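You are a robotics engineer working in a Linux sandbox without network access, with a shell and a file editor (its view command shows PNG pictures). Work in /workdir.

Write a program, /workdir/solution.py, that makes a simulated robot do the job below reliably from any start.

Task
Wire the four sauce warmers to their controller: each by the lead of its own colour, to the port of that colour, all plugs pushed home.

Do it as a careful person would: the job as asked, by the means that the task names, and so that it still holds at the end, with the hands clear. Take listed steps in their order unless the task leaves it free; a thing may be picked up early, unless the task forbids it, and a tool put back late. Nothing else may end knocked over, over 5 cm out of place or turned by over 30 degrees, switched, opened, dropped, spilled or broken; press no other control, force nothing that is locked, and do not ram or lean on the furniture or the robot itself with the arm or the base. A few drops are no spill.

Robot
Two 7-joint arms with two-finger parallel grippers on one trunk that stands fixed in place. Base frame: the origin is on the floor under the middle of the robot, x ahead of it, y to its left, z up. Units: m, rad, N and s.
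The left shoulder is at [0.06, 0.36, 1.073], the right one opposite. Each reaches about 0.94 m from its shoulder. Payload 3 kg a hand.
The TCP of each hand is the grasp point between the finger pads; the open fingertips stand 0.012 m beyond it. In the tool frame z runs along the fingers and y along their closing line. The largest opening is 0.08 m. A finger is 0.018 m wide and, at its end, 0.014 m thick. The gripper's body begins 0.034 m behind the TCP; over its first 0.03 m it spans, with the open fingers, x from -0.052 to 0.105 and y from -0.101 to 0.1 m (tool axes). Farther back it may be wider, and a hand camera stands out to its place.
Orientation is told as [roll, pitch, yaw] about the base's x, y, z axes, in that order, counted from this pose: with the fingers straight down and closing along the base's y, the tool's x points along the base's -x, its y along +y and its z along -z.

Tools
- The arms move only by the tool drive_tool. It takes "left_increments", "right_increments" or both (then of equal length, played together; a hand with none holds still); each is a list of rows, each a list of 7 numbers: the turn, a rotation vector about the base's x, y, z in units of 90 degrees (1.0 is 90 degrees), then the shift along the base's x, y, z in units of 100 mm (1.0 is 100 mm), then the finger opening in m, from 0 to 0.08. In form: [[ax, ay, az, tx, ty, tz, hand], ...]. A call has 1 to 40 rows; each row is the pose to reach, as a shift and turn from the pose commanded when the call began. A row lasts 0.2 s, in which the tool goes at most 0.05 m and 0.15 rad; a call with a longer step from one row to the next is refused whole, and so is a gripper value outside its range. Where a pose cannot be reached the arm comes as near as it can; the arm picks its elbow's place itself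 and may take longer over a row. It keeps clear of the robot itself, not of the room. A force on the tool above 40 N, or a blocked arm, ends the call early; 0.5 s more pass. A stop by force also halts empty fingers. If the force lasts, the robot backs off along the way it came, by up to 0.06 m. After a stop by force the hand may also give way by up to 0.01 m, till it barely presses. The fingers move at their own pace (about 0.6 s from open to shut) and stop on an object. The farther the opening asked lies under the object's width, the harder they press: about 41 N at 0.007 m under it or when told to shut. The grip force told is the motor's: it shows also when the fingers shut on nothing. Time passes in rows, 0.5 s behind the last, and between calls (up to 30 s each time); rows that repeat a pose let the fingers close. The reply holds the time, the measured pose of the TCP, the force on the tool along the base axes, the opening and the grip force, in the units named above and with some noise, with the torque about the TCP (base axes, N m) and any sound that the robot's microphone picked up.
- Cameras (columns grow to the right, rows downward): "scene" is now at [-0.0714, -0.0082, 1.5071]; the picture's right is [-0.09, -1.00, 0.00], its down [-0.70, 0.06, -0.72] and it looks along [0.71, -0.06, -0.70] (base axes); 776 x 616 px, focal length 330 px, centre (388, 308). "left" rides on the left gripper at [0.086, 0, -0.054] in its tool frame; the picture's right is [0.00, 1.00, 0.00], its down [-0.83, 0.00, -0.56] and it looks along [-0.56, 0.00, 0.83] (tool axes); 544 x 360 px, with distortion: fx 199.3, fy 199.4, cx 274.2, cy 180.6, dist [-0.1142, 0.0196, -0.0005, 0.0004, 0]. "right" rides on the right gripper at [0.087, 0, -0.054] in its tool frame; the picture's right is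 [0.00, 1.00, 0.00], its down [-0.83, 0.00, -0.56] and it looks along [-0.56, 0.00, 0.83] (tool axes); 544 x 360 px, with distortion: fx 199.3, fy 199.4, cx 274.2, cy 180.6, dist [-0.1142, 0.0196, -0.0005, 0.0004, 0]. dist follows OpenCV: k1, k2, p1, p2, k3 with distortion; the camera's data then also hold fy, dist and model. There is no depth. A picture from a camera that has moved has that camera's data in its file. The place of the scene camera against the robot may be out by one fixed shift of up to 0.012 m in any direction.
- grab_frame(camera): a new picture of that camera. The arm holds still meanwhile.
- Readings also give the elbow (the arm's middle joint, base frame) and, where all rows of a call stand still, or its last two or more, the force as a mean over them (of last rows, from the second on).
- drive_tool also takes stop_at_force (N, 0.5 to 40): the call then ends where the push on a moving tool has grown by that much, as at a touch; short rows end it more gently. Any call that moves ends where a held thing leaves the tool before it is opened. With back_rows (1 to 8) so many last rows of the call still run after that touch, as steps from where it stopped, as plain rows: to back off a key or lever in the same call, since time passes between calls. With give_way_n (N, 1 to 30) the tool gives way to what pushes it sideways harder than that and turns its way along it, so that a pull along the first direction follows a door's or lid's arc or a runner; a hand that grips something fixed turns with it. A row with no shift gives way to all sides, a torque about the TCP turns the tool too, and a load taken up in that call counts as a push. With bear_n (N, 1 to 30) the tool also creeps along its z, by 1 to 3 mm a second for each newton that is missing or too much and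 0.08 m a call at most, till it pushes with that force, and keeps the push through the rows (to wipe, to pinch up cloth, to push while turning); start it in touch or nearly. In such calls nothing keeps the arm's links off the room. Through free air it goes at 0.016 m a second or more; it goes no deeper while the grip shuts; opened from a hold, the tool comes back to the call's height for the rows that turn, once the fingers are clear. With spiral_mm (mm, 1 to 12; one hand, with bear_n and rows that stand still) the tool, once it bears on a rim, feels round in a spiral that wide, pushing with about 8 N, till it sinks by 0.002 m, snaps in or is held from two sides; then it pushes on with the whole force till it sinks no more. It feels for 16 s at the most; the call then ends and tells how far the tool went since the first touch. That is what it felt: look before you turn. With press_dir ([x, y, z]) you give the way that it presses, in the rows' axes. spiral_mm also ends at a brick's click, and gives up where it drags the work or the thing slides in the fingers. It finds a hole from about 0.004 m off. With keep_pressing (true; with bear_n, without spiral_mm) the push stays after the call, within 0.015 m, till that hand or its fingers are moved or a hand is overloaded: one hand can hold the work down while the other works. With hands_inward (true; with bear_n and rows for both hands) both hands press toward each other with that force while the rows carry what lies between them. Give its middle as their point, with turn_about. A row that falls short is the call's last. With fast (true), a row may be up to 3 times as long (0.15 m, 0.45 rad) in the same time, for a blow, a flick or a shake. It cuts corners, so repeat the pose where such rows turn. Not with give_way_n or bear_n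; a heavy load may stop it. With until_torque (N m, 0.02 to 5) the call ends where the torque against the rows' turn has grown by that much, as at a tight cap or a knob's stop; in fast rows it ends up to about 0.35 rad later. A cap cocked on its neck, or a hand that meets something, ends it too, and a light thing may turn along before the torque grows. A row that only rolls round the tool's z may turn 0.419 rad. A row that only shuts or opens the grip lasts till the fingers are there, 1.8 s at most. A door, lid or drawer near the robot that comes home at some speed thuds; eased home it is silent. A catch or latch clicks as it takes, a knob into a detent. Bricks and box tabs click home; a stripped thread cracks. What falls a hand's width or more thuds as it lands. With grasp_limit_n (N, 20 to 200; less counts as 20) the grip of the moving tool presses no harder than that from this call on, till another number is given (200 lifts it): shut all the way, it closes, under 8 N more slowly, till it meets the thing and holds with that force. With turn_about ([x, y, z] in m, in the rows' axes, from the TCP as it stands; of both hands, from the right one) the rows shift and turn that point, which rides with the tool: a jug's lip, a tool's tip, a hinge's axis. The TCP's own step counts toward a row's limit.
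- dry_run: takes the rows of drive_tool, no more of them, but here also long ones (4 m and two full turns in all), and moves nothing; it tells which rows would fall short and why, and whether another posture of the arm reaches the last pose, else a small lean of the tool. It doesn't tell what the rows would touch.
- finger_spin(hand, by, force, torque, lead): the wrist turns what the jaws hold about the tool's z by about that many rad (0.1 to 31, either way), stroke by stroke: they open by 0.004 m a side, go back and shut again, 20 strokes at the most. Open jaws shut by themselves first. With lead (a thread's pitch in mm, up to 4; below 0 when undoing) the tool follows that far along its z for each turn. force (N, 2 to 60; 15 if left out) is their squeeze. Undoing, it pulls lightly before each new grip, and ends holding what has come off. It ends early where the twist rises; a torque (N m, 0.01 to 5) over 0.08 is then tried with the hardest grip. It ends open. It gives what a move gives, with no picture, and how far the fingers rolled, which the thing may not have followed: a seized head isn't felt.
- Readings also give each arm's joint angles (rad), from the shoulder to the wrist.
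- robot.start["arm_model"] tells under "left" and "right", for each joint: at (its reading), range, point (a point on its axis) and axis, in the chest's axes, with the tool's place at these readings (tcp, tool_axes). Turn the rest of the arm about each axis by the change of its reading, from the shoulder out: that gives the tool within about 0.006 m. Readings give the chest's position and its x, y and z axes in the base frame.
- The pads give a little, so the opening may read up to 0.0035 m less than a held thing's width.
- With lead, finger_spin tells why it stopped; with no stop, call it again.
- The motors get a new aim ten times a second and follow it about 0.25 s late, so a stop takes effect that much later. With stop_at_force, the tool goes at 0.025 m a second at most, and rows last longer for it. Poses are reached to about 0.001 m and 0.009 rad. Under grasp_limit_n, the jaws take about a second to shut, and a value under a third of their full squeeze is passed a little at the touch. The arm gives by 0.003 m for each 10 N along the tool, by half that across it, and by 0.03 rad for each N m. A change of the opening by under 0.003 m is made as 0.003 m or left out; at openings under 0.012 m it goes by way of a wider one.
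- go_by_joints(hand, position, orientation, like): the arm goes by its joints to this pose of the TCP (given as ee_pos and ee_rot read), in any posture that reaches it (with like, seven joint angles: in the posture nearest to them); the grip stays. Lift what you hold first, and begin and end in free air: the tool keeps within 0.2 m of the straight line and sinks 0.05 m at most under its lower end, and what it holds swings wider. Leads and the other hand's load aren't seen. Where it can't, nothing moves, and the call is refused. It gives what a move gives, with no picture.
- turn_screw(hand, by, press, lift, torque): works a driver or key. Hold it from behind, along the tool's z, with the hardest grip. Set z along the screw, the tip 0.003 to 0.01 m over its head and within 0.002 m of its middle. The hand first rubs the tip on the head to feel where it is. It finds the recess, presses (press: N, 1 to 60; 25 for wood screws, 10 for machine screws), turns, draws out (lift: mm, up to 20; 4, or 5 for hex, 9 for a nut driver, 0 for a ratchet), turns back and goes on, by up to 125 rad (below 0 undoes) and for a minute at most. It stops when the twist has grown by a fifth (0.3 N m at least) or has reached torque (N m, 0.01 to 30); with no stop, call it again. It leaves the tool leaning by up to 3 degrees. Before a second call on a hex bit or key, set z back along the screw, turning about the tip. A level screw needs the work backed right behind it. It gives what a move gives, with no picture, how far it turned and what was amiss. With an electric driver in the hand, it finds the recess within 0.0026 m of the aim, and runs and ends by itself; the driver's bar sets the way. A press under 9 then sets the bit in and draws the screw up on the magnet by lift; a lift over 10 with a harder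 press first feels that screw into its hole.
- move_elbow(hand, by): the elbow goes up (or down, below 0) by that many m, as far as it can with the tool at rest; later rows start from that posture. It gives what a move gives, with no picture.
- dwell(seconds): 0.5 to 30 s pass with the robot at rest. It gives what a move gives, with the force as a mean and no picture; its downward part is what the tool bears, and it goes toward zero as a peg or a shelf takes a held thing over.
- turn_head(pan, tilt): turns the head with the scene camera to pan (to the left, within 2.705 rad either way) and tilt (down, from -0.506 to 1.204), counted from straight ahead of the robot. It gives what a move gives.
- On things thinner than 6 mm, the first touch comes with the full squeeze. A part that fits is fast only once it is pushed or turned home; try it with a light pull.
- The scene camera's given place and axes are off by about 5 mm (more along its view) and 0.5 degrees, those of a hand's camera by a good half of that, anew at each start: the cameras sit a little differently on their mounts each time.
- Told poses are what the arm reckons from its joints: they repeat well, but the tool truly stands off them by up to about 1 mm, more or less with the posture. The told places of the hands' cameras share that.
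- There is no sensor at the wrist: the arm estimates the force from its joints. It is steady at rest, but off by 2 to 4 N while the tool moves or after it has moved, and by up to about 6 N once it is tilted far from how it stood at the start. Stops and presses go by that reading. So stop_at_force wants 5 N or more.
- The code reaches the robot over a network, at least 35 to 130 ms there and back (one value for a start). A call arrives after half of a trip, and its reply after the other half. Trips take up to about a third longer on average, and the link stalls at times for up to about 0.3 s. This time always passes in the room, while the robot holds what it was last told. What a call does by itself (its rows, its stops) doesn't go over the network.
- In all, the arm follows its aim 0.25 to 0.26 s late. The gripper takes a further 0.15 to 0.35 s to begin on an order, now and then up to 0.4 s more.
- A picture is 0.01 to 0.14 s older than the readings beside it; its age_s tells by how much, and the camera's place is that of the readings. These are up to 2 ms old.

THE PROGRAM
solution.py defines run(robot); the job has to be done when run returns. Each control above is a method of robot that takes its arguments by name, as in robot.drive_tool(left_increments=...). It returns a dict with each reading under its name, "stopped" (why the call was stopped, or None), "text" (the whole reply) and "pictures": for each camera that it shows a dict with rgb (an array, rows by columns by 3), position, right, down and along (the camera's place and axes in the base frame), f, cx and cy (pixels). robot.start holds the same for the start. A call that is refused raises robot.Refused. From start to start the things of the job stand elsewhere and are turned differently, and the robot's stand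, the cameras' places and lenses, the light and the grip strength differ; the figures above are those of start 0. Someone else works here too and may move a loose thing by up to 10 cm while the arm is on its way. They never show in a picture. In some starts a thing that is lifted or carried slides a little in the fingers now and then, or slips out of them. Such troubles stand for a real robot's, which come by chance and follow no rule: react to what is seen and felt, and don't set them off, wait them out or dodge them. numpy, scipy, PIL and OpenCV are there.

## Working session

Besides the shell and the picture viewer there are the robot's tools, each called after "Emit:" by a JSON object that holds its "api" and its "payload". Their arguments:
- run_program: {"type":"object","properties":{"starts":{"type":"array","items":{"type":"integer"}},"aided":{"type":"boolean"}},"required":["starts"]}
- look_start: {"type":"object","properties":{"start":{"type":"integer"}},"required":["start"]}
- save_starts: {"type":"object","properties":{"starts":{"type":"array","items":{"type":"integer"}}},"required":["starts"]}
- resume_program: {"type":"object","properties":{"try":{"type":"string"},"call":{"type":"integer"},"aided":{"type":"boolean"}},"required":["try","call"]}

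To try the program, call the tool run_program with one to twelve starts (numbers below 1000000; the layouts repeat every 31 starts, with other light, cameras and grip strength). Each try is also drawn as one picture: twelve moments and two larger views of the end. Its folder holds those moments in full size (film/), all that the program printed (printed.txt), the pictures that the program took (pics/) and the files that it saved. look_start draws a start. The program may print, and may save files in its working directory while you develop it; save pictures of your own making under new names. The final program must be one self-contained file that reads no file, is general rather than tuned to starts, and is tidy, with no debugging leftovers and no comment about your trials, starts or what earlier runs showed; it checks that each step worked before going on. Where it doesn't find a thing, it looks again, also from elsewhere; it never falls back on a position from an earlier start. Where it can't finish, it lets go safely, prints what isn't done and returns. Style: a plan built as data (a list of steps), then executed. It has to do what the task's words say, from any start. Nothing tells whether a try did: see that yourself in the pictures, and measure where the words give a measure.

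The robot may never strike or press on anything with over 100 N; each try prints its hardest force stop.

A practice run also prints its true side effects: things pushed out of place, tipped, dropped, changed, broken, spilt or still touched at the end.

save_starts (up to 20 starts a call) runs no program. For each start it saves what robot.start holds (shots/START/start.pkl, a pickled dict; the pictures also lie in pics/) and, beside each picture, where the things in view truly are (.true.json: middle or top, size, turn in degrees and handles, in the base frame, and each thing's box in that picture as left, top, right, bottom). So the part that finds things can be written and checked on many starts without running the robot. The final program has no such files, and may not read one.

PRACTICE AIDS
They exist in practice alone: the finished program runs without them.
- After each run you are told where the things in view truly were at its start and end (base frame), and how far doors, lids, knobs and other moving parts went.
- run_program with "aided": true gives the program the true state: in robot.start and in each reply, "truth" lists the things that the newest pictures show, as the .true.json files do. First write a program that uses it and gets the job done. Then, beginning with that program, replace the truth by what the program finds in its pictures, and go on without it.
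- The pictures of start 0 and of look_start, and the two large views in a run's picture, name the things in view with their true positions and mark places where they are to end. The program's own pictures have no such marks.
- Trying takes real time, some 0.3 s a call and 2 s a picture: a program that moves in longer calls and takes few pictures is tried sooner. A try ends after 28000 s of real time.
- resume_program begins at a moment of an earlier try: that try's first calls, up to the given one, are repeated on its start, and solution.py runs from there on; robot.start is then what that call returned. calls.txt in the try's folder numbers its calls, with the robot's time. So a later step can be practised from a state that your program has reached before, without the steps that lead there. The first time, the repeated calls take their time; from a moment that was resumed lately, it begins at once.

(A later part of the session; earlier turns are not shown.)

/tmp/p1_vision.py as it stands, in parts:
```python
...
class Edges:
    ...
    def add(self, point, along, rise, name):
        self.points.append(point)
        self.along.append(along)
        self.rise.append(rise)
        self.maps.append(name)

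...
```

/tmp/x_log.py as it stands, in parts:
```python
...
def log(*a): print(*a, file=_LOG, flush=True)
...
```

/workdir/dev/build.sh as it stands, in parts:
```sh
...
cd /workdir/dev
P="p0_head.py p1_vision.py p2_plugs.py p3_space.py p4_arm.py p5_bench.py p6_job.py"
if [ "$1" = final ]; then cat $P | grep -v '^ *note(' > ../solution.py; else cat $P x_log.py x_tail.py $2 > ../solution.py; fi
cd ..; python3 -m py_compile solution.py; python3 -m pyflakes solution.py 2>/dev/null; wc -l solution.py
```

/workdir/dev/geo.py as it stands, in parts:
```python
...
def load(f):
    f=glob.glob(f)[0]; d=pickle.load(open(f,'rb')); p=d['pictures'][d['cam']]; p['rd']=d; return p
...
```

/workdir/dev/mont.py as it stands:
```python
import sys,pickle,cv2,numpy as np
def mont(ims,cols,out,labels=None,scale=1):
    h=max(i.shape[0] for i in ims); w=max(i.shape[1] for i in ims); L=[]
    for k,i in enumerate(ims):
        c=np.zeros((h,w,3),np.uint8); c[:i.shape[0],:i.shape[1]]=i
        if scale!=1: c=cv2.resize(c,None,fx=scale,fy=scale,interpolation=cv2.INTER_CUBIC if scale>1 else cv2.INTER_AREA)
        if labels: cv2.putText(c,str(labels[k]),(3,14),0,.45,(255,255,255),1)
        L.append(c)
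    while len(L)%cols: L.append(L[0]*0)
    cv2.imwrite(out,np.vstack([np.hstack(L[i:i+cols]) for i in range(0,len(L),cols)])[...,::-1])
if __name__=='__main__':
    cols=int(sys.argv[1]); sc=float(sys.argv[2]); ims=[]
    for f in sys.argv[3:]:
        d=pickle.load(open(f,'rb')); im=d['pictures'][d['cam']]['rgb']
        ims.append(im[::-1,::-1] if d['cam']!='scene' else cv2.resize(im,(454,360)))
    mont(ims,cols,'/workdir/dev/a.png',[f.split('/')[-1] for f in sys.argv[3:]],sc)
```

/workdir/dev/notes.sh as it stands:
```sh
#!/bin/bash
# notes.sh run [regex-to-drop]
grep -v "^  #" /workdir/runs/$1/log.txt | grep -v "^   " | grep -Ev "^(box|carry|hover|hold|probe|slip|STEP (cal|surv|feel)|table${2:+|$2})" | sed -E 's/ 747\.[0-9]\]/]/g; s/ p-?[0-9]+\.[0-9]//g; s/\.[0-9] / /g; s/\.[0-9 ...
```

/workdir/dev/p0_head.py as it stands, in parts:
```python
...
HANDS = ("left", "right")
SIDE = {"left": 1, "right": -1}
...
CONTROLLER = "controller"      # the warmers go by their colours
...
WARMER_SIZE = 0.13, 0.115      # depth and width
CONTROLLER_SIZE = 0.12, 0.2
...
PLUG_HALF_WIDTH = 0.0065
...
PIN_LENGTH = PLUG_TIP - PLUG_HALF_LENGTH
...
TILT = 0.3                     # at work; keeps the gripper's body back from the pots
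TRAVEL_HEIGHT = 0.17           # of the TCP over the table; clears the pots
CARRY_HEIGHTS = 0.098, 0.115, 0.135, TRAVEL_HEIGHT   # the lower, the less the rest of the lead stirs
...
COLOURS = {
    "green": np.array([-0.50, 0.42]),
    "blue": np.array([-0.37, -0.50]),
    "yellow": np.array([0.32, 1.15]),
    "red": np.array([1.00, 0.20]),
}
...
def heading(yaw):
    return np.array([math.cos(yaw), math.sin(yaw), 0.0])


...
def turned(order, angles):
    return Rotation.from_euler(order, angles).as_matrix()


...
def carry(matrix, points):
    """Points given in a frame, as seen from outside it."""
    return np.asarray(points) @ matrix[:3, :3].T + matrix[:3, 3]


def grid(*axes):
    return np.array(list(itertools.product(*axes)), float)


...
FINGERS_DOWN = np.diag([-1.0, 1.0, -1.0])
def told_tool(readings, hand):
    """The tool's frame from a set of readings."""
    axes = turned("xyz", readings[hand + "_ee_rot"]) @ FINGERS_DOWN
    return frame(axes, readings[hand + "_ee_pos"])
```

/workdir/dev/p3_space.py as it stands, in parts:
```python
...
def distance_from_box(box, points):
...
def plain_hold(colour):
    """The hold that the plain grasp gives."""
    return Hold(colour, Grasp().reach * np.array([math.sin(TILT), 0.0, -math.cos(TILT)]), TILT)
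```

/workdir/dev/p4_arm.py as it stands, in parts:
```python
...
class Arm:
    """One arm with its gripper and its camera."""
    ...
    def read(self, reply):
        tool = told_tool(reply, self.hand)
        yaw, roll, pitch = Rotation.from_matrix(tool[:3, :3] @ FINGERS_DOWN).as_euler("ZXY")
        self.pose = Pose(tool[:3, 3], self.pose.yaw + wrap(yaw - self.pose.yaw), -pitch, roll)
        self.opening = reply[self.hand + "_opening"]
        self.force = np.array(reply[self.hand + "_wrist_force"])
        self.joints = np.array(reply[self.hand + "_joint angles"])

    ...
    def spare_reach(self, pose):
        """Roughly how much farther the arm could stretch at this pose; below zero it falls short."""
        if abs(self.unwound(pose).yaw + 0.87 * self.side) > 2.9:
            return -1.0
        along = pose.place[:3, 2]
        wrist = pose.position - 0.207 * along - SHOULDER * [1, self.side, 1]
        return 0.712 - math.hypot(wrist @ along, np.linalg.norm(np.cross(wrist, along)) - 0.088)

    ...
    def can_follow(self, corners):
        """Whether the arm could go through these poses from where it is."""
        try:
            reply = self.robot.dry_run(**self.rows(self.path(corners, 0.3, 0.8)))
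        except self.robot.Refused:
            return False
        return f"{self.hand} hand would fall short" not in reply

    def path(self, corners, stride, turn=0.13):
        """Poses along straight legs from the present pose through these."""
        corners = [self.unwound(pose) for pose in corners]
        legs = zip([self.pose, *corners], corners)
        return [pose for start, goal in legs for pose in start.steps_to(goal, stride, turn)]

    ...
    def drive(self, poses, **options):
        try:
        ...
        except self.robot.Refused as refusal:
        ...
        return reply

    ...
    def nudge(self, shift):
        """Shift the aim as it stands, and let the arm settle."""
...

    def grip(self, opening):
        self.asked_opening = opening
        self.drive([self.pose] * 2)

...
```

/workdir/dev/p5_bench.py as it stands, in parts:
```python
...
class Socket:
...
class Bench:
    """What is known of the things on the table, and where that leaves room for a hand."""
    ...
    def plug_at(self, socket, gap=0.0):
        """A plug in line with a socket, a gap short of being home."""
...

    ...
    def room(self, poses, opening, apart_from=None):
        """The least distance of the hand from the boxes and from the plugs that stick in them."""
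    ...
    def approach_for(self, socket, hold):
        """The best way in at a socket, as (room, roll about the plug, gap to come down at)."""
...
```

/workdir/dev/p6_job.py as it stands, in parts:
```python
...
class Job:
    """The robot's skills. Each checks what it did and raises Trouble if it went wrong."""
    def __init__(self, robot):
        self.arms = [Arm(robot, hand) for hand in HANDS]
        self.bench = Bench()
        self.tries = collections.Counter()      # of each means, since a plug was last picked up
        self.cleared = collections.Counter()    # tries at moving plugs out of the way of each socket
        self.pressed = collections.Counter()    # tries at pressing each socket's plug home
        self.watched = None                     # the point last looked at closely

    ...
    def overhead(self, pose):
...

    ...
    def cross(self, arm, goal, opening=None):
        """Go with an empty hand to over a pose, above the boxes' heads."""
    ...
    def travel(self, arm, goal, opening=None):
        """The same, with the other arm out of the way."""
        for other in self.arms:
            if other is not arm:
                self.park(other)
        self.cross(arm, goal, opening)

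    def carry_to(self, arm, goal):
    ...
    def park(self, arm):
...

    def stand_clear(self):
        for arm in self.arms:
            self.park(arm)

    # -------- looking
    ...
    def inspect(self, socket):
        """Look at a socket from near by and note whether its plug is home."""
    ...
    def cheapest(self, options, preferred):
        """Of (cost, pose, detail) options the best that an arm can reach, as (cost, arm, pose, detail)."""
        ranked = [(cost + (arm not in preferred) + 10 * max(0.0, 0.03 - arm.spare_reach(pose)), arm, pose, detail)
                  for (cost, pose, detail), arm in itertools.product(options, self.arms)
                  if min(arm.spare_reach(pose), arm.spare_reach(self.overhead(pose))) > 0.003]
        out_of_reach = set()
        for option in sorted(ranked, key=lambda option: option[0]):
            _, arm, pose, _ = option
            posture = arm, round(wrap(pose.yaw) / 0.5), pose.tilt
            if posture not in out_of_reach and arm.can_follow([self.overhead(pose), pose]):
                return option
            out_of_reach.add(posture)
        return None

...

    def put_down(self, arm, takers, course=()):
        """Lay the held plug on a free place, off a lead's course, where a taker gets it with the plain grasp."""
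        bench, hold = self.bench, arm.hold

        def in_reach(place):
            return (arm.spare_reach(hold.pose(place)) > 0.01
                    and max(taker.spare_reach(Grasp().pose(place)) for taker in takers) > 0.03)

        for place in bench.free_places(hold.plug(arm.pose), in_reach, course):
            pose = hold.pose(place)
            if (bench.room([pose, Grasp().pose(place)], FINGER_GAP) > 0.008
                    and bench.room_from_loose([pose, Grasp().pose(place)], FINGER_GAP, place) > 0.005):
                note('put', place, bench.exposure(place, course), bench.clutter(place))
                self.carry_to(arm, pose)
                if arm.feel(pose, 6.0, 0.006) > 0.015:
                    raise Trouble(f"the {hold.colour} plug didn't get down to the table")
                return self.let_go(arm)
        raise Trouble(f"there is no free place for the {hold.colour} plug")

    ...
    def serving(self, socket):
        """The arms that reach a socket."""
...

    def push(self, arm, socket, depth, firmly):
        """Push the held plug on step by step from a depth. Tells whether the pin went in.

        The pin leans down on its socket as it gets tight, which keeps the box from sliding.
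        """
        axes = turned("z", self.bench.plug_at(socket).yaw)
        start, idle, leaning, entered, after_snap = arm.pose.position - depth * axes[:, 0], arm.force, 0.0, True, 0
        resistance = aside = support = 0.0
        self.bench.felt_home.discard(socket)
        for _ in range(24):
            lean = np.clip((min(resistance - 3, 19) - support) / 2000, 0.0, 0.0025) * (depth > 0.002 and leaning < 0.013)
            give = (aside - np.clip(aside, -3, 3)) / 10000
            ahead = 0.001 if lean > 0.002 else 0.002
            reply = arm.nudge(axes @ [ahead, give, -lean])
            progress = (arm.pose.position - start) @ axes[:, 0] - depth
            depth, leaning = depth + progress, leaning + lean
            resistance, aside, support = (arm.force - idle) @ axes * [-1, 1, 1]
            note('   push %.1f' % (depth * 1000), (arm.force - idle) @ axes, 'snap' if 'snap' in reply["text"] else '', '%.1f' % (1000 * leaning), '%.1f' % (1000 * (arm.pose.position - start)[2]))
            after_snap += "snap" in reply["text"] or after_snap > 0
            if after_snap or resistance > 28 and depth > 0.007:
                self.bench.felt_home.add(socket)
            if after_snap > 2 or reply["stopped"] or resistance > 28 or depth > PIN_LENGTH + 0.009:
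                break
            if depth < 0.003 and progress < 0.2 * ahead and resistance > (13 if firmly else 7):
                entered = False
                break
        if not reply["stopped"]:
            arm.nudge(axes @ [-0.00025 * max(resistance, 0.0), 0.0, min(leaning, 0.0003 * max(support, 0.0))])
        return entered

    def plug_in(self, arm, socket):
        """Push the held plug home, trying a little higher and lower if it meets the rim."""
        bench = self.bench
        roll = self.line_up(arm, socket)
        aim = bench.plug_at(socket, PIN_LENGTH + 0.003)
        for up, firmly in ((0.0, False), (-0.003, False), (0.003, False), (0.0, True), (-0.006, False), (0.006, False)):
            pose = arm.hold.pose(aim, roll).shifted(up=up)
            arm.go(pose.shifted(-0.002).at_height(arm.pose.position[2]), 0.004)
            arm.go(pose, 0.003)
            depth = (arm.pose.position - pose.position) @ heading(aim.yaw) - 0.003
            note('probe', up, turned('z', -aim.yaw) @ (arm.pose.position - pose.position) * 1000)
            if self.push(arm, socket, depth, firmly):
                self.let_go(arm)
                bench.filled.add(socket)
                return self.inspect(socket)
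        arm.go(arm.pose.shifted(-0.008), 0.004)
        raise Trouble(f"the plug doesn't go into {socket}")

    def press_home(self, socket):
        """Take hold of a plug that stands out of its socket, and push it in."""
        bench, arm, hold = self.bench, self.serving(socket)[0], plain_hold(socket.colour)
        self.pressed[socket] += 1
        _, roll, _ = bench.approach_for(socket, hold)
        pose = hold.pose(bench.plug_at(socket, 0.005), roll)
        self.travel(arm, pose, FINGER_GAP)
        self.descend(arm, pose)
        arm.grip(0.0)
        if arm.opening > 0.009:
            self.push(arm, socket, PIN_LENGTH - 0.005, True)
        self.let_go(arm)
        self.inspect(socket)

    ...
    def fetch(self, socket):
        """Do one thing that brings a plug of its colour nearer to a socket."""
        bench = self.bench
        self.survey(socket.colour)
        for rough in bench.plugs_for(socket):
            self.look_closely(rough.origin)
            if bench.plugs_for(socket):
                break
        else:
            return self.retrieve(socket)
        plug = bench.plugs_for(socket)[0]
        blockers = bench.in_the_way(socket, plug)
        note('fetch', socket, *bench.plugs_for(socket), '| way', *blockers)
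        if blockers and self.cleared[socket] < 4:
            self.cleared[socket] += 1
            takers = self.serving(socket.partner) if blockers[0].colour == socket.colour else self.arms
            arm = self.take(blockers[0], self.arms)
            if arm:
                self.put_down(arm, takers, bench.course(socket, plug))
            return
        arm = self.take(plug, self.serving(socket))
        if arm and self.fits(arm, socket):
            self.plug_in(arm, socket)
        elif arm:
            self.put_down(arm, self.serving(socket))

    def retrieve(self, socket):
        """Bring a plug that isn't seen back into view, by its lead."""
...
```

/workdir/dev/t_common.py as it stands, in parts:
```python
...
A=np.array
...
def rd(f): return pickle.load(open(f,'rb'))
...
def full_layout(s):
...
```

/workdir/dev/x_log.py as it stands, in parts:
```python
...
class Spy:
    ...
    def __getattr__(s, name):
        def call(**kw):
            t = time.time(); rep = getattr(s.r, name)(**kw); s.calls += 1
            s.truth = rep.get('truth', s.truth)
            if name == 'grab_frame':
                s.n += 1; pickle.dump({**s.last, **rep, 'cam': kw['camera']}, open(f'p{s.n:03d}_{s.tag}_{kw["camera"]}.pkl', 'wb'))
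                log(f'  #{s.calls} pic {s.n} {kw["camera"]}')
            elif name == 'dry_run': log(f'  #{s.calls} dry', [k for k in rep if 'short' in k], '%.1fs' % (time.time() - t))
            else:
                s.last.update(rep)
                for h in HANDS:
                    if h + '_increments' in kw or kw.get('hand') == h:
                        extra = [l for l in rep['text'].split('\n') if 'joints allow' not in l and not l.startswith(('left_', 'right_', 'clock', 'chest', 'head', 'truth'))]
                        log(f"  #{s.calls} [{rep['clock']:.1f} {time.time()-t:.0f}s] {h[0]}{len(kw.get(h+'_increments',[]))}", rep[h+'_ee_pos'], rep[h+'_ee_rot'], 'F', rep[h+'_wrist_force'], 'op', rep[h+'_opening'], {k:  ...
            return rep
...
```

Emit:
{"api": "resume_program", "payload": {"try": "016_start17", "call": 46, "aided": true}}

```text
start 17: the program ran to its end; ended at 120 s after 30 calls; force stops 0; side effects: sw green lead b is still touched; picture: runs/018_start17/film.png
truly, at the start (base frame, m): red lead middle [0.571, -0.223, 0.743]; red plug middle [0.537, -0.076, 0.746], turned 141.0 degrees; red plug middle [0.581, -0.073, 0.746], turned -178.0 degrees; yellow lead middle [0.673, 0.256, 0.742]; yellow plug middle [0.655, 0.106, 0.746], turned -177.0 degrees; yellow plug middle [0.699, 0.107, 0.746], turned -33.0 degrees; green lead middle [0.638, -0.28, 0.743]; green plug middle [0.667, -0.133, 0.746], turned -122.0 degrees; green plug middle [0.71, -0.145, 0.746], turned -36.0 degrees; blue lead middle [0.758, 0.083, 0.742]; blue plug middle [0.667, -0.037, 0.746], turned -64.0 degrees; blue plug middle [0.706, -0.058, 0.746], turned -87.0 degrees; curry warmer middle [0.792, 0.133, 0.809], turned -84.0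 degrees; pesto warmer middle [0.822, -0.244, 0.808], turned -94.0 degrees; gravy warmer middle [0.812, 0.284, 0.808], turned -80.0 degrees; cream warmer middle [0.851, -0.409, 0.808], turned -111.0 degrees
truly, at the end (base frame, m): red lead middle [0.57, -0.223, 0.743]; red plug middle [0.537, -0.076, 0.746], turned -152.0 degrees; red plug middle [0.581, -0.073, 0.746], turned 168.0 degrees; yellow lead middle [0.673, 0.256, 0.742]; yellow plug middle [0.655, 0.106, 0.746], turned -177.0 degrees; yellow plug middle [0.699, 0.107, 0.746], turned -33.0 degrees; green lead middle [0.623, -0.286, 0.748]; green plug middle [0.666, -0.135, 0.746], turned -132.0 degrees; green plug middle [0.744, -0.239, 0.774], turned -152.0 degrees; blue lead middle [0.758, 0.083, 0.742]; blue plug middle [0.667, -0.037, 0.746], turned -64.0 degrees; blue plug middle [0.706, -0.058, 0.746], turned -87.0 degrees; pesto warmer middle [0.823, -0.244, 0.808], turned -94.0 degrees; warmer controller middle [0.827, -0.057, 0.771], turned -97.0 degrees; cream warmer middle [0.851, -0.409, 0.808], turned -111.0 degrees; curry warmer middle [0.792, 0.133, 0.809], turned -84.0 degrees
```

```bash
cd /workdir/runs && grep -v "^  #" 018_start17/log.txt | cut -c1-150
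```

```text
   [1.3 0.4 1.4] [-0.4  1.8 -0.4] [-0.22  0.03  0.05] [-0.002, -0.148, -0.066]  
   [2.7 0.4 1.6] [-2.8  1.4 -1.5] [-0.19  0.08 -0.09] [-0.003, -0.146, -0.068]  
   [3.6 0.5 1.7] [-4.1  2.1 -0.5] [-0.24  0.07 -0.08] [-0.003, -0.144, -0.068]  
   [4.7 0.3 1.9] [-7.3  1.  -0.1] [-0.14 -0.09 -0.21] [-0.003, -0.143, -0.068]  
   [5.2 0.4 1.9] [-8.2  0.1  0.4] [-0.12  0.04 -0.15] [-0.003, -0.143, -0.068]  
   [5.7 0.4 1.6] [-11.7  -0.8   0.9] [-0.05  0.11 -0.17] [-0.003, -0.141, -0.068]  
T [('green p', [0.738, -0.238, 0.774], 95.0, 89), ('pesto w', [0.822, -0.244, 0.808], -94.0, 0)]
twist
   [7.8 0.6 1.9] [-6.2  1.  -1.5] [-0.24  0.07 -0.14] [0.0, -0.141, -0.072]  
   [7.9 0.6 1.8] [-7.4 -0.2 -0.7] [-0.24  0.07 -0.18] [0.0, -0.141, -0.072]  
   [7.9 0.5 1.9] [-11.2   0.9   1.4] [-0.22  0.06 -0.15] [0.0, -0.141, -0.07]  
twist
   [10.1  0.8  1.6] [-4.3  1.2 -0.6] [-0.24  0.15 -0.04] [-0.002, -0.145, -0.07] snap 
   [10.1  0.8  1.5] [-7.5  0.8  0.2] [-0.26  0.23 -0.13] [-0.002, -0.147, -0.067]  
   [10.1  0.8  1.6] [-9.5  0.8 -0.6] [-0.26  0.28 -0.13] [-0.002, -0.143, -0.067]  
   [10.2  0.8  1.6] [-13.2   0.2   2. ] [-0.26  0.27 -0.13] [-0.002, -0.143, -0.067]  
twist
   [11.3  0.7  1.6] [-9.3  0.9  1.1] [-0.25  0.09  0.  ] [-0.003, -0.146, -0.068]  
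T [('green p', [0.743, -0.238, 0.774], 119.0, 89), ('pesto w', [0.822, -0.244, 0.808], -94.0, 0)]
   [11.3  0.7  1.6] [-12.3   1.2   1.4] [-0.26  0.06 -0.04] [-0.003, -0.146, -0.068]  
twist
   [11.7  0.7  1.5] [-12.2   1.3   1.6] [-0.25  0.21  0.02] [0.0, -0.143, -0.066]  
twist
   [11.7  0.8  1.5] [-10.3   1.2   2. ] [-0.17  0.08 -0.04] [-0.001, -0.141, -0.066]  
twist
   [11.9  0.8  1.4] [-8.9  0.3 -0.2] [-0.11  0.2  -0.07] [-0.001, -0.143, -0.064]  
T [('green p', [0.743, -0.238, 0.774], 169.0, 89), ('pesto w', [0.823, -0.244, 0.808], -94.0, 0)]
   [11.9  0.8  1.4] [-12.6   0.7   1.1] [-0.1   0.17 -0.11] [-0.001, -0.143, -0.064]  
twist
   [12.6  0.8  1.3] [-12.6  -0.7   2.8] [-0.24  0.24 -0.03] [-0.003, -0.142, -0.066]  
twist
   [12.9  0.7  1.2] [-11.9  -0.4   2.1] [-0.2   0.13 -0.15] [-0.002, -0.143, -0.066]  
twist
   [13.   0.6  1.1] [-9.2  0.9  0.3] [-0.3   0.2  -0.11] [-0.004, -0.146, -0.066]  
T [('green p', [0.744, -0.239, 0.774], -156.0, 90), ('pesto w', [0.823, -0.244, 0.808], -94.0, 0)]
   [13.   0.6  1.1] [-12.7   1.2   1.2] [-0.3   0.16 -0.13] [-0.004, -0.146, -0.066]  
twist
   [13.6  0.5  1. ] [-12.9  -0.9   1. ] [-0.24  0.19 -0.03] [-0.002, -0.146, -0.065]  
T [('green p', [0.744, -0.239, 0.774], -152.0, 90), ('pesto w', [0.823, -0.244, 0.808], -94.0, 0)]
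```

```bash
cd /workdir/dev
cat > t_slip.py <<'EOF'
from t_common import *
import re
for d in sorted(glob.glob('/workdir/runs/01[56]_*')):
    s=d.split('/')[-1]+':'; hold=None
    for l in open(d+'/log.txt'):
        m=re.match(r'take (\w+)\[.*t(\d\.\d+) r(\S+)',l)
        if m: col,tilt,roll=m[1],float(m[2]),float(m[3])
        m=re.match(r'hold \[(.*?)\]',l)
        if m: hold=A(list(map(float,m[1].split())))
        m=re.match(r'slip (\S+) .* p(\d+)',l)
        if m and hold is not None:
            D=rd(glob.glob(d+'/p%03d*'%int(m[2]))[0]); h=D['cam']; T=told_tool(D,h)
            yaw,rl,pt=Rotation.from_matrix(T[:3,:3]@FINGERS_DOWN).as_euler('ZXY')
            P=[t for t in D['truth'] if 'plug' in t['name']]; t=min(P,key=lambda t:np.linalg.norm(t['centre']-T[:3,3]))
            e=turned('ZX',[yaw,rl]).T@(A(t['centre'])-T[:3,3])*1000-hold
            s+=' |%s z%.0f m%s e(%.0f %.0f %.0f) p%d'%(t['name'][0],hold[2],'%.1f'%(float(m[1])*1000) if m[1]!='None' else '-',*e,t['tilt']-90)
    print(s)
EOF
python3 t_slip.py
python3 - <<'EOF'
from t_common import *
import inspect,t_common
print(inspect.getsource(t_common.full_layout)[:900])
EOF
```

```text
015_start0: |y z-12 m-0.4 e(0 1 -1) p2 |y z-8 m-1.6 e(-2 1 -1) p0 |r z-9 m-1.5 e(-2 1 -1) p0 |g z-9 m-0.9 e(-2 1 -2) p0 |g z-8 m-1.1 e(-2 1 -1) p0 |b z-9 m2.4 e(-2 1 1) p-7 |b z-12 m-0.1 e(-1 1 -2) p-2
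015_start1: |y z-9 m-1.3 e(-1 -0 -1) p0 |y z-9 m-0.7 e(1 0 -0) p1 |r z-9 m-0.6 e(0 -0 -1) p-1 |r z-8 m-1.5 e(-1 0 -1) p4 |g z-8 m-0.3 e(-1 0 -1) p0 |g z-15 m-7.0 e(1 1 -4) p1 |b z-13 m-0.1 e(-0 0 -1) p0 |b z-9 m-1.1 e(-2 1 -0) p5 |y z-8 m0.1 e(3 -1 -1) p0
015_start12: |y z-9 m-0.7 e(-1 0 0) p0 |y z-10 m-0.5 e(-1 1 -0) p0 |r z-15 m0.9 e(-0 2 0) p0 |r z-13 m-0.5 e(-1 1 -1) p0 |g z-15 m-0.2 e(-2 -0 1) p0 |g z-9 m-0.9 e(-3 0 -0) p-1 |b z-12 m1.0 e(-1 1 2) p1
015_start16: |y z-9 m-1.1 e(-0 -0 -1) p0 |r z-8 m-0.4 e(-1 -0 -1) p-1 |g z-8 m0.4 e(1 0 -1) p-1
015_start17: |y z-9 m-0.8 e(1 -0 -0) p0 |y z-14 m-0.3 e(1 -0 1) p1 |r z-9 m-0.3 e(1 -1 -1) p0 |g z-16 m2.0 e(1 -1 1) p0 |g z-15 m1.2 e(3 -1 -1) p0 |b z-14 m-0.2 e(5 -1 -4) p46
015_start2: |y z-9 m-0.6 e(0 1 -0) p0 |r z-8 m-0.9 e(-1 -0 -1) p0 |g z-15 m0.6 e(-0 0 -0) p0 |g z-9 m0.3 e(1 -1 0) p-1 |b z-13 m2.8 e(0 0 1) p1 |b z-15 m2.8 e(-0 -0 1) p-2 |r z-8 m-1.1 e(-2 -0 -1) p0
015_start20: |y z-9 m-1.8 e(-1 -1 -1) p4 |y z-9 m-0.9 e(-1 -0 -0) p0 |r z-8 m-0.5 e(-0 0 -0) p2 |r z-16 m1.6 e(0 0 2) p0 |g z-16 m1.5 e(-0 -1 1) p1 |g z-13 m3.6 e(-0 -0 3) p-6 |b z-15 m2.4 e(1 1 1) p1
015_start26: |y z-9 m-0.9 e(-2 1 -0) p0 |r z-9 m-0.3 e(-0 -0 -1) p0 |r z-9 m0.0 e(1 -0 0) p0 |g z-15 m2.0 e(0 1 -0) p0 |g z-9 m-0.0 e(0 0 -1) p0 |b z-15 m0.3 e(-2 -1 0) p0 |b z-8 m-0.2 e(1 0 -2) p0
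015_start3: |y z-9 m-1.8 e(-1 -1 -1) p0 |y z-8 m-2.8 e(-0 -0 -0) p4 |r z-8 m- e(-1 -0 -0) p0 |r z-13 m-0.7 e(0 -0 -0) p0 |g z-15 m0.8 e(-1 -0 0) p0 |g z-15 m1.0 e(-1 -0 1) p0 |b z-8 m1.4 e(2 -1 -0) p0
015_start5: |y z-14 m1.6 e(-1 0 2) p0 |y z-11 m-0.9 e(-0 -0 0) p4 |g z-9 m-0.6 e(0 -0 0) p0 |g z-8 m-7.5 e(-1 -0 -2) p1 |g z-13 m4.8 e(0 -0 3) p-10 |b z-14 m1.6 e(2 -1 -1) p0
015_start8: |y z-9 m-0.7 e(1 -0 -0) p0 |y z-9 m-1.0 e(0 -0 -0) p0 |r z-13 m0.1 e(0 0 -1) p0 |r z-9 m1.8 e(-1 0 2) p-12 |r z-9 m2.7 e(-1 0 2) p-13 |r z-8 m2.7 e(-0 -0 2) p-13 |r z-9 m2.7 e(-0 -0 3) p-13 |r z-9 m2.4 e(-1 -1 3) p-13 |g z-9 m-0.1 e(-0 0 -1) p-1 |g z-9 m0.3 e(0 0 -1) p0 |r z-13 m-0.7 e(-1 -0 -0) p0 |b z-12 m3.5 e(-1 -1 1) p-13 |b z-9 m-0.1 e(-0 -0 -1) p0 |b z-13 m0.1 e(-0 0 -1) p0
015_start9: |y z-11 m0.8 e(-1 0 1) p0 |y z-8 m-0.9 e(-0 -0 0) p0 |r z-13 m0.1 e(0 1 0) p0 |r z-8 m-0.4 e(-0 -0 0) p0 |g z-15 m1.9 e(-1 0 3) p0 |g z-8 m1.1 e(-0 1 1) p-3 |b z-13 m2.6 e(-2 0 4) p11 |b z-8 m-1.5 e(0 1 1) p0
016_start0: |g z-9 m-0.8 e(-3 1 -1) p0 |g z-9 m-0.6 e(-2 1 -1) p0 |b z-15 m2.4 e(0 2 1) p0 |b z-9 m0.6 e(0 0 -2) p0 |y z-8 m-0.9 e(-1 1 -2) p0 |y z-13 m0.0 e(0 1 -1) p0 |r z-16 m-0.0 e(-1 0 -1) p0
016_start17: |g z-16 m3.1 e(1 -1 0) p0 |g z-12 m1.6 e(-0 -1 1) p-1 |b z-10 m1.5 e(-1 -1 0) p-3
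016_start5: |g z-11 m-0.4 e(0 0 -0) p5 |g z-9 m0.9 e(0 -0 -1) p-5 |b z-14 m3.3 e(1 0 1) p0 |y z-15 m0.3 e(1 0 0) p1 |y z-9 m-0.2 e(1 -0 -1) p2
016_start9: |g z-12 m0.5 e(1 1 0) p0 |g z-9 m-0.1 e(1 -0 -0) p0 |b z-16 m-1.4 e(-5 -0 1) p1 |y z-13 m-1.0 e(2 -1 -0) p0 |y z-10 m-1.8 e(-1 -0 -0) p0
def full_layout(s):
    B,P=rd('/workdir/dev/layouts.pkl')[s]
    return {c:Box(*b) for c,b in B.items()},[Plug(*p) for p in P]
```

```bash
cd /workdir/dev && python3 - <<'EOF'
from t_common import *
for s in range(31):
    B,P=full_layout(s); out=''
    for c in COLOURS:
        ps=[p for p in P if p.colour==c]
        if len(ps)<2: continue
        for n,b in B.items():
            L=[];cor=0
            for p in ps:
                pts=p.origin-np.outer(np.arange(.025,.265,.005),heading(p.yaw)); pts[:,2]=.76
                d=distance_from_box(b,pts); L.append(int((d<0).sum()*5))
            if max(L)>0:
                dep,w=WARMER_SIZE if b.is_warmer else CONTROLLER_SIZE
                m=(ps[0].origin+ps[1].origin)/2; half=np.linalg.norm(ps[0].origin-ps[1].origin)/2
                feet=carry(b.place,grid([.012,dep-.012],[-w/2+.012,w/2-.012],[0]))
                loc=(feet-m)@turned('z',ps[0].yaw)
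                ins=[(int(-l[0]*1000),int(l[1]*1000)) for l in loc if -.28<l[0]<0 and abs(l[1])<half+.008]
                out+=f' {c}/{n}{L} corners-in-U{ins}'
    if out: print(s,out)
import json
for s in range(31):
    z=set()
    for f in glob.glob(f'/workdir/shots/{s}/pics/*.true.json'):
        j=json.load(open(f)); j=j if isinstance(j,list) else j.get('things',j)
        for t in j:
            if 'warmer' in t['name'] and (t['tilt']!=0 or t['foot_top_z'][0]!=.74 or t['centre'][2] not in (.808,.771)): z.add((t['name'],t['tilt'],t['centre'][2],*t['foot_top_z']))
    if z: print(s,z)
EOF
```

```text
1  green/green[0, 5] corners-in-U[] green/blue[0, 5] corners-in-U[(274, -17)]
4  blue/yellow[0, 50] corners-in-U[]
7  blue/red[0, 115] corners-in-U[]
9  blue/red[0, 35] corners-in-U[(278, 13)]
11  green/green[0, 55] corners-in-U[(123, -14)] green/blue[110, 100] corners-in-U[(155, 10)] blue/red[0, 50] corners-in-U[(228, 21)]
15  blue/red[20, 120] corners-in-U[(125, 15), (211, -13)] red/green[85, 50] corners-in-U[(184, 10)]
17  blue/yellow[120, 115] corners-in-U[(141, -10), (276, 25)]
18  red/green[0, 50] corners-in-U[(273, 5)]
20  green/blue[0, 40] corners-in-U[(224, -24)]
21  green/green[0, 35] corners-in-U[(273, -10)] red/green[0, 115] corners-in-U[(243, -13), (153, -27)]
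28  blue/red[5, 100] corners-in-U[(237, -8)] red/green[20, 120] corners-in-U[(232, 13)]
17 {('curry warmer', 0, 0.809, 0.741, 0.877)}
```

```bash
cd /workdir/dev && ls ../runs | tr '\n' ' '; ls ../shots/15/pics ../runs/014_start15 2>/dev/null | head -30; cat mont.py
```

```text
002_start1 004_start2 005_start2 006_start2 007_start2 008_start2 009_start0 009_start1 009_start10 009_start13 009_start17 009_start20 009_start23 009_start28 009_start29 009_start3 009_start5 009_start7 010_start2 011_start15 011_start25 011_start6 011_start9 012_start0 012_start2 012_start20 012_start3 013_start0 013_start1 013_start10 013_start2 013_start20 013_start3 013_start4 013_start5 013_start7 013_start8 014_start11 014_start12 014_start14 014_start16 014_start18 014_start19 014_start21 014_start22 014_start24 014_start26 014_start4 014_start8 015_start0 015_start1 015_start12 015_start16 015_start17 015_start2 015_start20 015_start26 015_start3 015_start5 015_start8 015_start9 016_start0 016_start17 016_start5 016_start9 017_start17 018_start17 ../shots/15/pics:
000_left.json
000_left.png
000_left.true.json
000_right.json
000_right.png
000_right.true.json
000_scene.json
000_scene.png
000_scene.true.json
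import sys,pickle,cv2,numpy as np
def mont(ims,cols,out,labels=None,scale=1):
    h=max(i.shape[0] for i in ims); w=max(i.shape[1] for i in ims); L=[]
    for k,i in enumerate(ims):
        c=np.zeros((h,w,3),np.uint8); c[:i.shape[0],:i.shape[1]]=i
        if scale!=1: c=cv2.resize(c,None,fx=scale,fy=scale,interpolation=cv2.INTER_CUBIC if scale>1 else cv2.INTER_AREA)
        if labels: cv2.putText(c,str(labels[k]),(3,14),0,.45,(255,255,255),1)
        L.append(c)
    while len(L)%cols: L.append(L[0]*0)
    cv2.imwrite(out,np.vstack([np.hstack(L[i:i+cols]) for i in range(0,len(L),cols)])[...,::-1])
if __name__=='__main__':
    cols=int(sys.argv[1]); sc=float(sys.argv[2]); ims=[]
    for f in sys.argv[3:]:
        d=pickle.load(open(f,'rb')); im=d['pictures'][d['cam']]['rgb']
        ims.append(im[::-1,::-1] if d['cam']!='scene' else cv2.resize(im,(454,360)))
    mont(ims,cols,'/workdir/dev/a.png',[f.split('/')[-1] for f in sys.argv[3:]],sc)
```

```bash
cd /workdir/dev && python3 - <<'EOF'
from t_common import *
ims=[];lab=[]
for s in (4,7,9,11,15,17,21,28):
    p=rd(f'/workdir/shots/{s}/start.pkl')['pictures']['scene']
    B,P=full_layout(s); c=np.mean([b.origin for b in B.values()],0)
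    d=A([.76,c[1],.76])-A(p['position']); u=p['cx']+p['f']*(d@p['right'])/(d@p['along']); v=p['cy']+p['f']*(d@p['down'])/(d@p['along'])
    ims.append(p['rgb'][int(v-45):int(v+55),int(u-160):int(u+160)]); lab.append(s)
mont(ims,2,'a.png',lab,3)
EOF
```

```text
(no output)
```

View /workdir/dev/a.png

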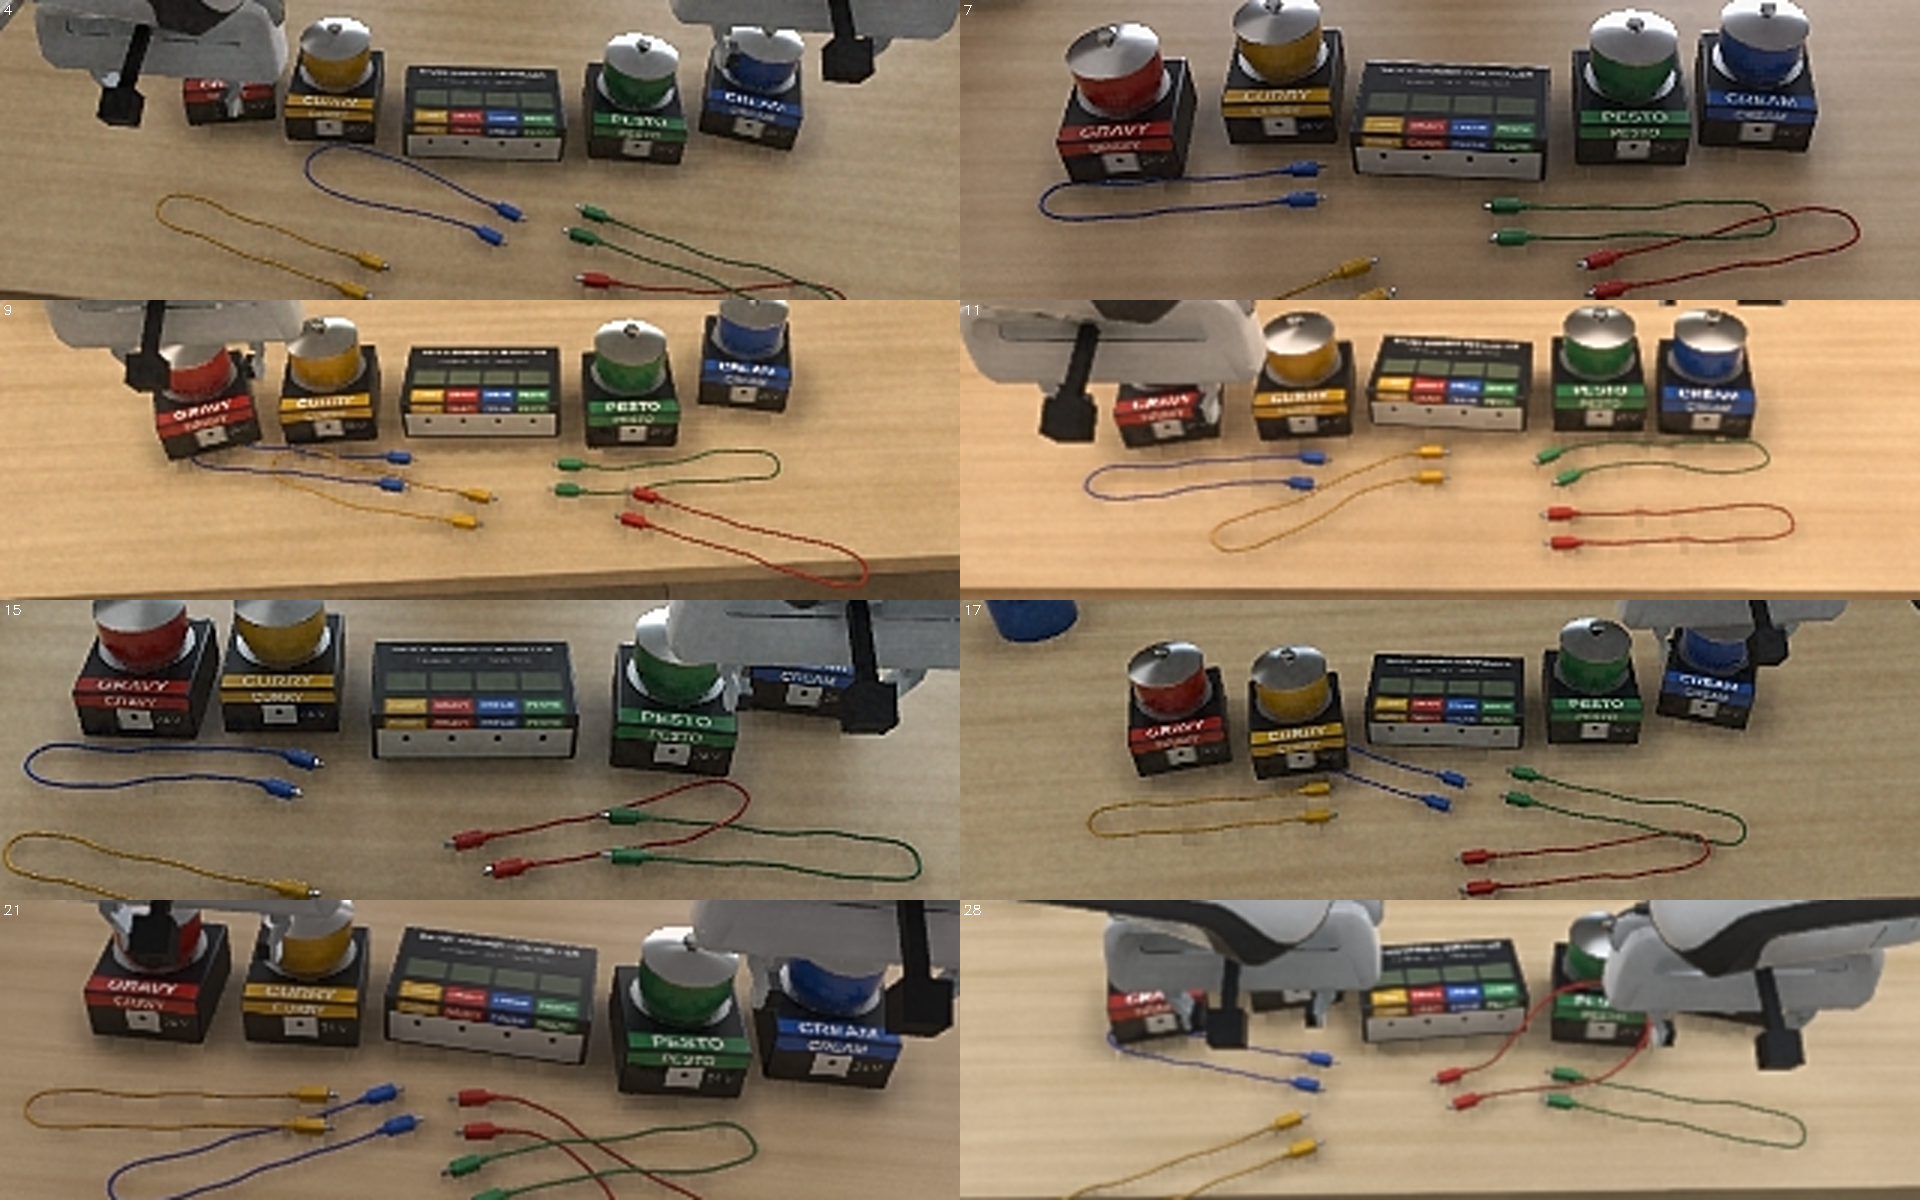

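```bash
cd /workdir/dev && mkdir -p v3 && cp p?_*.py v3/ && python3 - <<'EOF'
import re
s=open('p6_job.py').read()
a=s.index('    def push(self'); b=s.index('    def plug_in(self')
s=s[:a]+'''    def twists(self, arm, hold, socket):
        """How far the hand has room to roll about the plug in a socket, one way and the other."""
        def has_room(angle):
            pose = hold.pose(self.bench.plug_at(socket), arm.pose.roll + angle)
            return self.bench.room([pose], 2 * PLUG_HALF_WIDTH, socket) > 0.0 and arm.spare_reach(pose) > 0.0

        low, high = (max([angles[0], *itertools.takewhile(has_room, angles)], key=abs)
                     for angles in np.outer([-TWIST, TWIST], np.arange(1, 9) / 8))
        low = max(low, min(-TWIST / 2, high - TWIST))
        return low, min(high, low + TWIST)

    def push(self, arm, hold, socket, depth, firmly):
        """Work a plug into a socket from a depth, giving way sideways. Tells whether the pin went in.

        Twisted to and fro, the pin slides in under less force than would shift the box.
        """
        axes = turned("z", self.bench.plug_at(socket).yaw)
        start, idle = arm.pose.position - depth * axes[:, 0], arm.force
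        twists = self.twists(arm, hold, socket)
        note('   twists', np.array(twists) * 100)
        force, stalls, since_snap = np.zeros(3), 0, 0
        self.bench.felt_home.discard(socket)
        for _ in range(24):
            at_rim = depth < 0.002
            wanted = 8.0 if at_rim and not firmly else 11.0 + 2 * stalls
            shift = axes @ [np.clip((wanted + force[0]) / STIFFNESS, 0.0, 0.002),
                            *(force[1:] - np.clip(force[1:], -2.5, 2.5)) / (2 * STIFFNESS)]
            pressing = force[0] < -4 or not at_rim
            reply = arm.twist(hold, shift, twists) if pressing else arm.nudge(shift)
            progress = (arm.pose.position - start) @ axes[:, 0] - depth
            depth, force = depth + progress, (arm.force - idle) @ axes
            stalls = stalls + 1 if pressing and progress < 0.0004 else 0
            since_snap += "snap" in reply["text"] or since_snap > 0
            note('   push %.1f' % (depth * 1000), force, 'snap' if 'snap' in reply["text"] else '', '%.1f' % (1000 * (arm.pose.position - start)[2]))
            if reply["stopped"] or since_snap > 2 or stalls > (1 if at_rim else 3) or depth > PIN_LENGTH + 0.007:
                break
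        if since_snap:
            self.bench.felt_home.add(socket)
        if not reply["stopped"]:
            arm.nudge(axes[:, 0] * min(force[0], 0.0) / STIFFNESS)
        return depth > 0.002 or since_snap > 0

'''+s[b:]
s=s.replace("if self.push(arm, socket, depth, firmly):","if self.push(arm, arm.hold, socket, depth, firmly):")
s=s.replace("self.push(arm, socket, PIN_LENGTH - 0.005, True)","self.push(arm, hold, socket, PIN_LENGTH - 0.005, True)")
s=s.replace('''        """The same, with the other arm out of the way."""
        for other in self.arms:
            if other is not arm:
                self.park(other)
        self.cross(arm, goal, opening)
''','''        """The same, with the other arm out of the way."""
        self.stand_clear(arm)
        self.cross(arm, goal, opening)
''')
s=s.replace('''    def stand_clear(self):
        for arm in self.arms:
            self.park(arm)
''','''    def stand_clear(self, working=None):
        for arm in self.arms:
            if arm is not working:
                self.park(arm)
''')
s=s.replace('''            if posture not in out_of_reach and arm.can_follow([self.overhead(pose), pose]):
                return option
            out_of_reach.add(posture)
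''','''            if posture not in out_of_reach:
                self.stand_clear(arm)
                if arm.can_follow([self.overhead(pose), pose]):
                    return option
                out_of_reach.add(posture)
''')
s=s.replace('''    def put_down(self, arm, takers, course=()):
        """Lay the held plug on a free place, off a lead's course, where a taker gets it with the plain grasp."""''','''    def put_down(self, arm, takers, course=(), margin=0.03):
        """Lay the held plug on a free place off a lead's course, a margin within the reach of a taker."""''')
s=s.replace("for taker in takers) > 0.03)","for taker in takers) > margin)")
s=s.replace('''        elif arm:
            self.put_down(arm, self.serving(socket))
''','''        elif arm:
            self.relaid[socket] += 1
            self.put_down(arm, self.serving(socket), margin=0.03 * min(self.relaid[socket], 3))
''')
s=s.replace('''        self.pressed = collections.Counter() ''','''        self.relaid = collections.Counter()     # times that each socket's plug was laid down for a better hold
        self.pressed = collections.Counter() ''')
open('p6_job.py','w').write(s)

s=open('p4_arm.py').read()
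s=s.replace('''    def grip(self, opening):''','''    def twist(self, hold, shift, angles):
        """Shift the aim likewise, while rolling to and fro about the held plug's axis."""
        plug, corners = hold.plug(self.pose), []
        for share, angle in zip([0.5, 1, 1, 1, 1], [*angles, *angles, 0.0]):
            pose = hold.pose(replace(plug, origin=plug.origin + share * shift), self.pose.roll + angle)
            corners += [replace(pose, tilt=self.pose.tilt)] * 2
        return self.drive(self.path(corners, 0.01, 0.145))

    def grip(self, opening):''')
open('p4_arm.py','w').write(s)
s=open('p0_head.py').read()
s=s.replace('''TRAVEL_HEIGHT = 0.17 ''','''TWIST = 0.28                   # from one end of a stroke to the other, in working a plug in
STIFFNESS = 3500.0             # of the arm, in newtons a metre
TRAVEL_HEIGHT = 0.17 ''')
open('p0_head.py','w').write(s)
s=open('x_log.py').read()
s=s.replace("[k for k in rep if 'short' in k]","[(k, str(rep[k])[:150]) for k in rep if 'short' in k]")
open('x_log.py','w').write(s)
EOF
./build.sh dev && python3 - <<'EOF'
import sys; sys.path.insert(0,'/workdir/dev')
from t_common import *
def note(*a): pass
for f in ('p4_arm','p5_bench','p6_job'): exec(open(f'/workdir/dev/{f}.py').read())
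import types
for s in range(0,31):
    B,P=full_layout(s); b=Bench(); b.boxes=B; out=''
    job=Job.__new__(Job); job.bench=b; job.arms=[]
    for h in HANDS:
        a=Arm.__new__(Arm); a.hand=h; a.side=SIDE[h]; job.arms.append(a)
    for so in [Socket('green','green'),Socket(CONTROLLER,'green'),Socket(CONTROLLER,'blue'),Socket('blue','blue'),Socket('yellow','yellow'),Socket(CONTROLLER,'yellow'),Socket(CONTROLLER,'red'),Socket('red','red')]:
        hold=plain_hold('red'); room,roll,gap=b.approach_for(so,hold); a=job.serving(so)[0]; a.pose=hold.pose(b.plug_at(so),roll)
        lo,hi=job.twists(a,hold,so); b.filled.add(so)
        if hi-lo<.27 or room<.002: out+=f' {so}: room{room*1000:.0f} r{roll:.1f} [{lo:.2f} {hi:.2f}] reach{a.spare_reach(a.pose)*1000:.0f};'
    if out: print(s,out)
EOF
```

```text
1911 solution.py
7  the yellow warmer: room4 r0.0 [-0.04 0.04] reach146;
8  the blue warmer: room-0 r0.6 [-0.04 0.04] reach17;
10  the yellow warmer: room4 r0.0 [-0.18 0.07] reach57;
14  the green port: room3 r-0.2 [-0.04 0.07] reach81;
15  the blue warmer: room3 r0.3 [-0.04 0.21] reach93; the yellow warmer: room4 r0.0 [-0.18 0.07] reach118;
17  the yellow port: room-1 r0.3 [-0.04 0.04] reach45;
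20  the green warmer: room4 r0.0 [-0.04 0.11] reach81;
23  the green warmer: room4 r0.0 [-0.14 0.11] reach151;
24  the yellow warmer: room4 r0.0 [-0.14 0.11] reach116;Traceback (most recent call last):
  File "<stdin>", line 12, in <module>
  File "<string>", line 293, in approach_for
  File "<string>", line 293, in <genexpr>
  File "<string>", line 42, in plug_at
KeyError: 'red'
```

```bash
cd /workdir/dev && python3 - <<'EOF'
s=open('p4_arm.py').read()
a=s.index('    def twist(self'); b=s.index('    def grip(self')
s=s[:a]+'''    def twist(self, hold, shift, angles):
        """Shift the aim likewise, while rolling to and fro about the held plug's axis."""
        plug, corners = hold.plug(self.pose), []
        strokes = round(2 * TWIST / np.ptp(angles))
        for count, angle in enumerate([*angles * strokes, 0.0]):
            pose = hold.pose(replace(plug, origin=plug.origin + shift * (1.0 if count else 0.5)), self.pose.roll + angle)
            corners += [replace(pose, tilt=self.pose.tilt)] * 2
        return self.drive(self.path(corners, 0.01, 0.145))

'''+s[b:]
open('p4_arm.py','w').write(s)
EOF
sed -i 's/^MAX_TROUBLES, MAX_CLOCK = .*/MAX_TROUBLES, MAX_CLOCK = 4, 1200/' x_tail.py; ./build.sh dev
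```

```text
1912 solution.py
```

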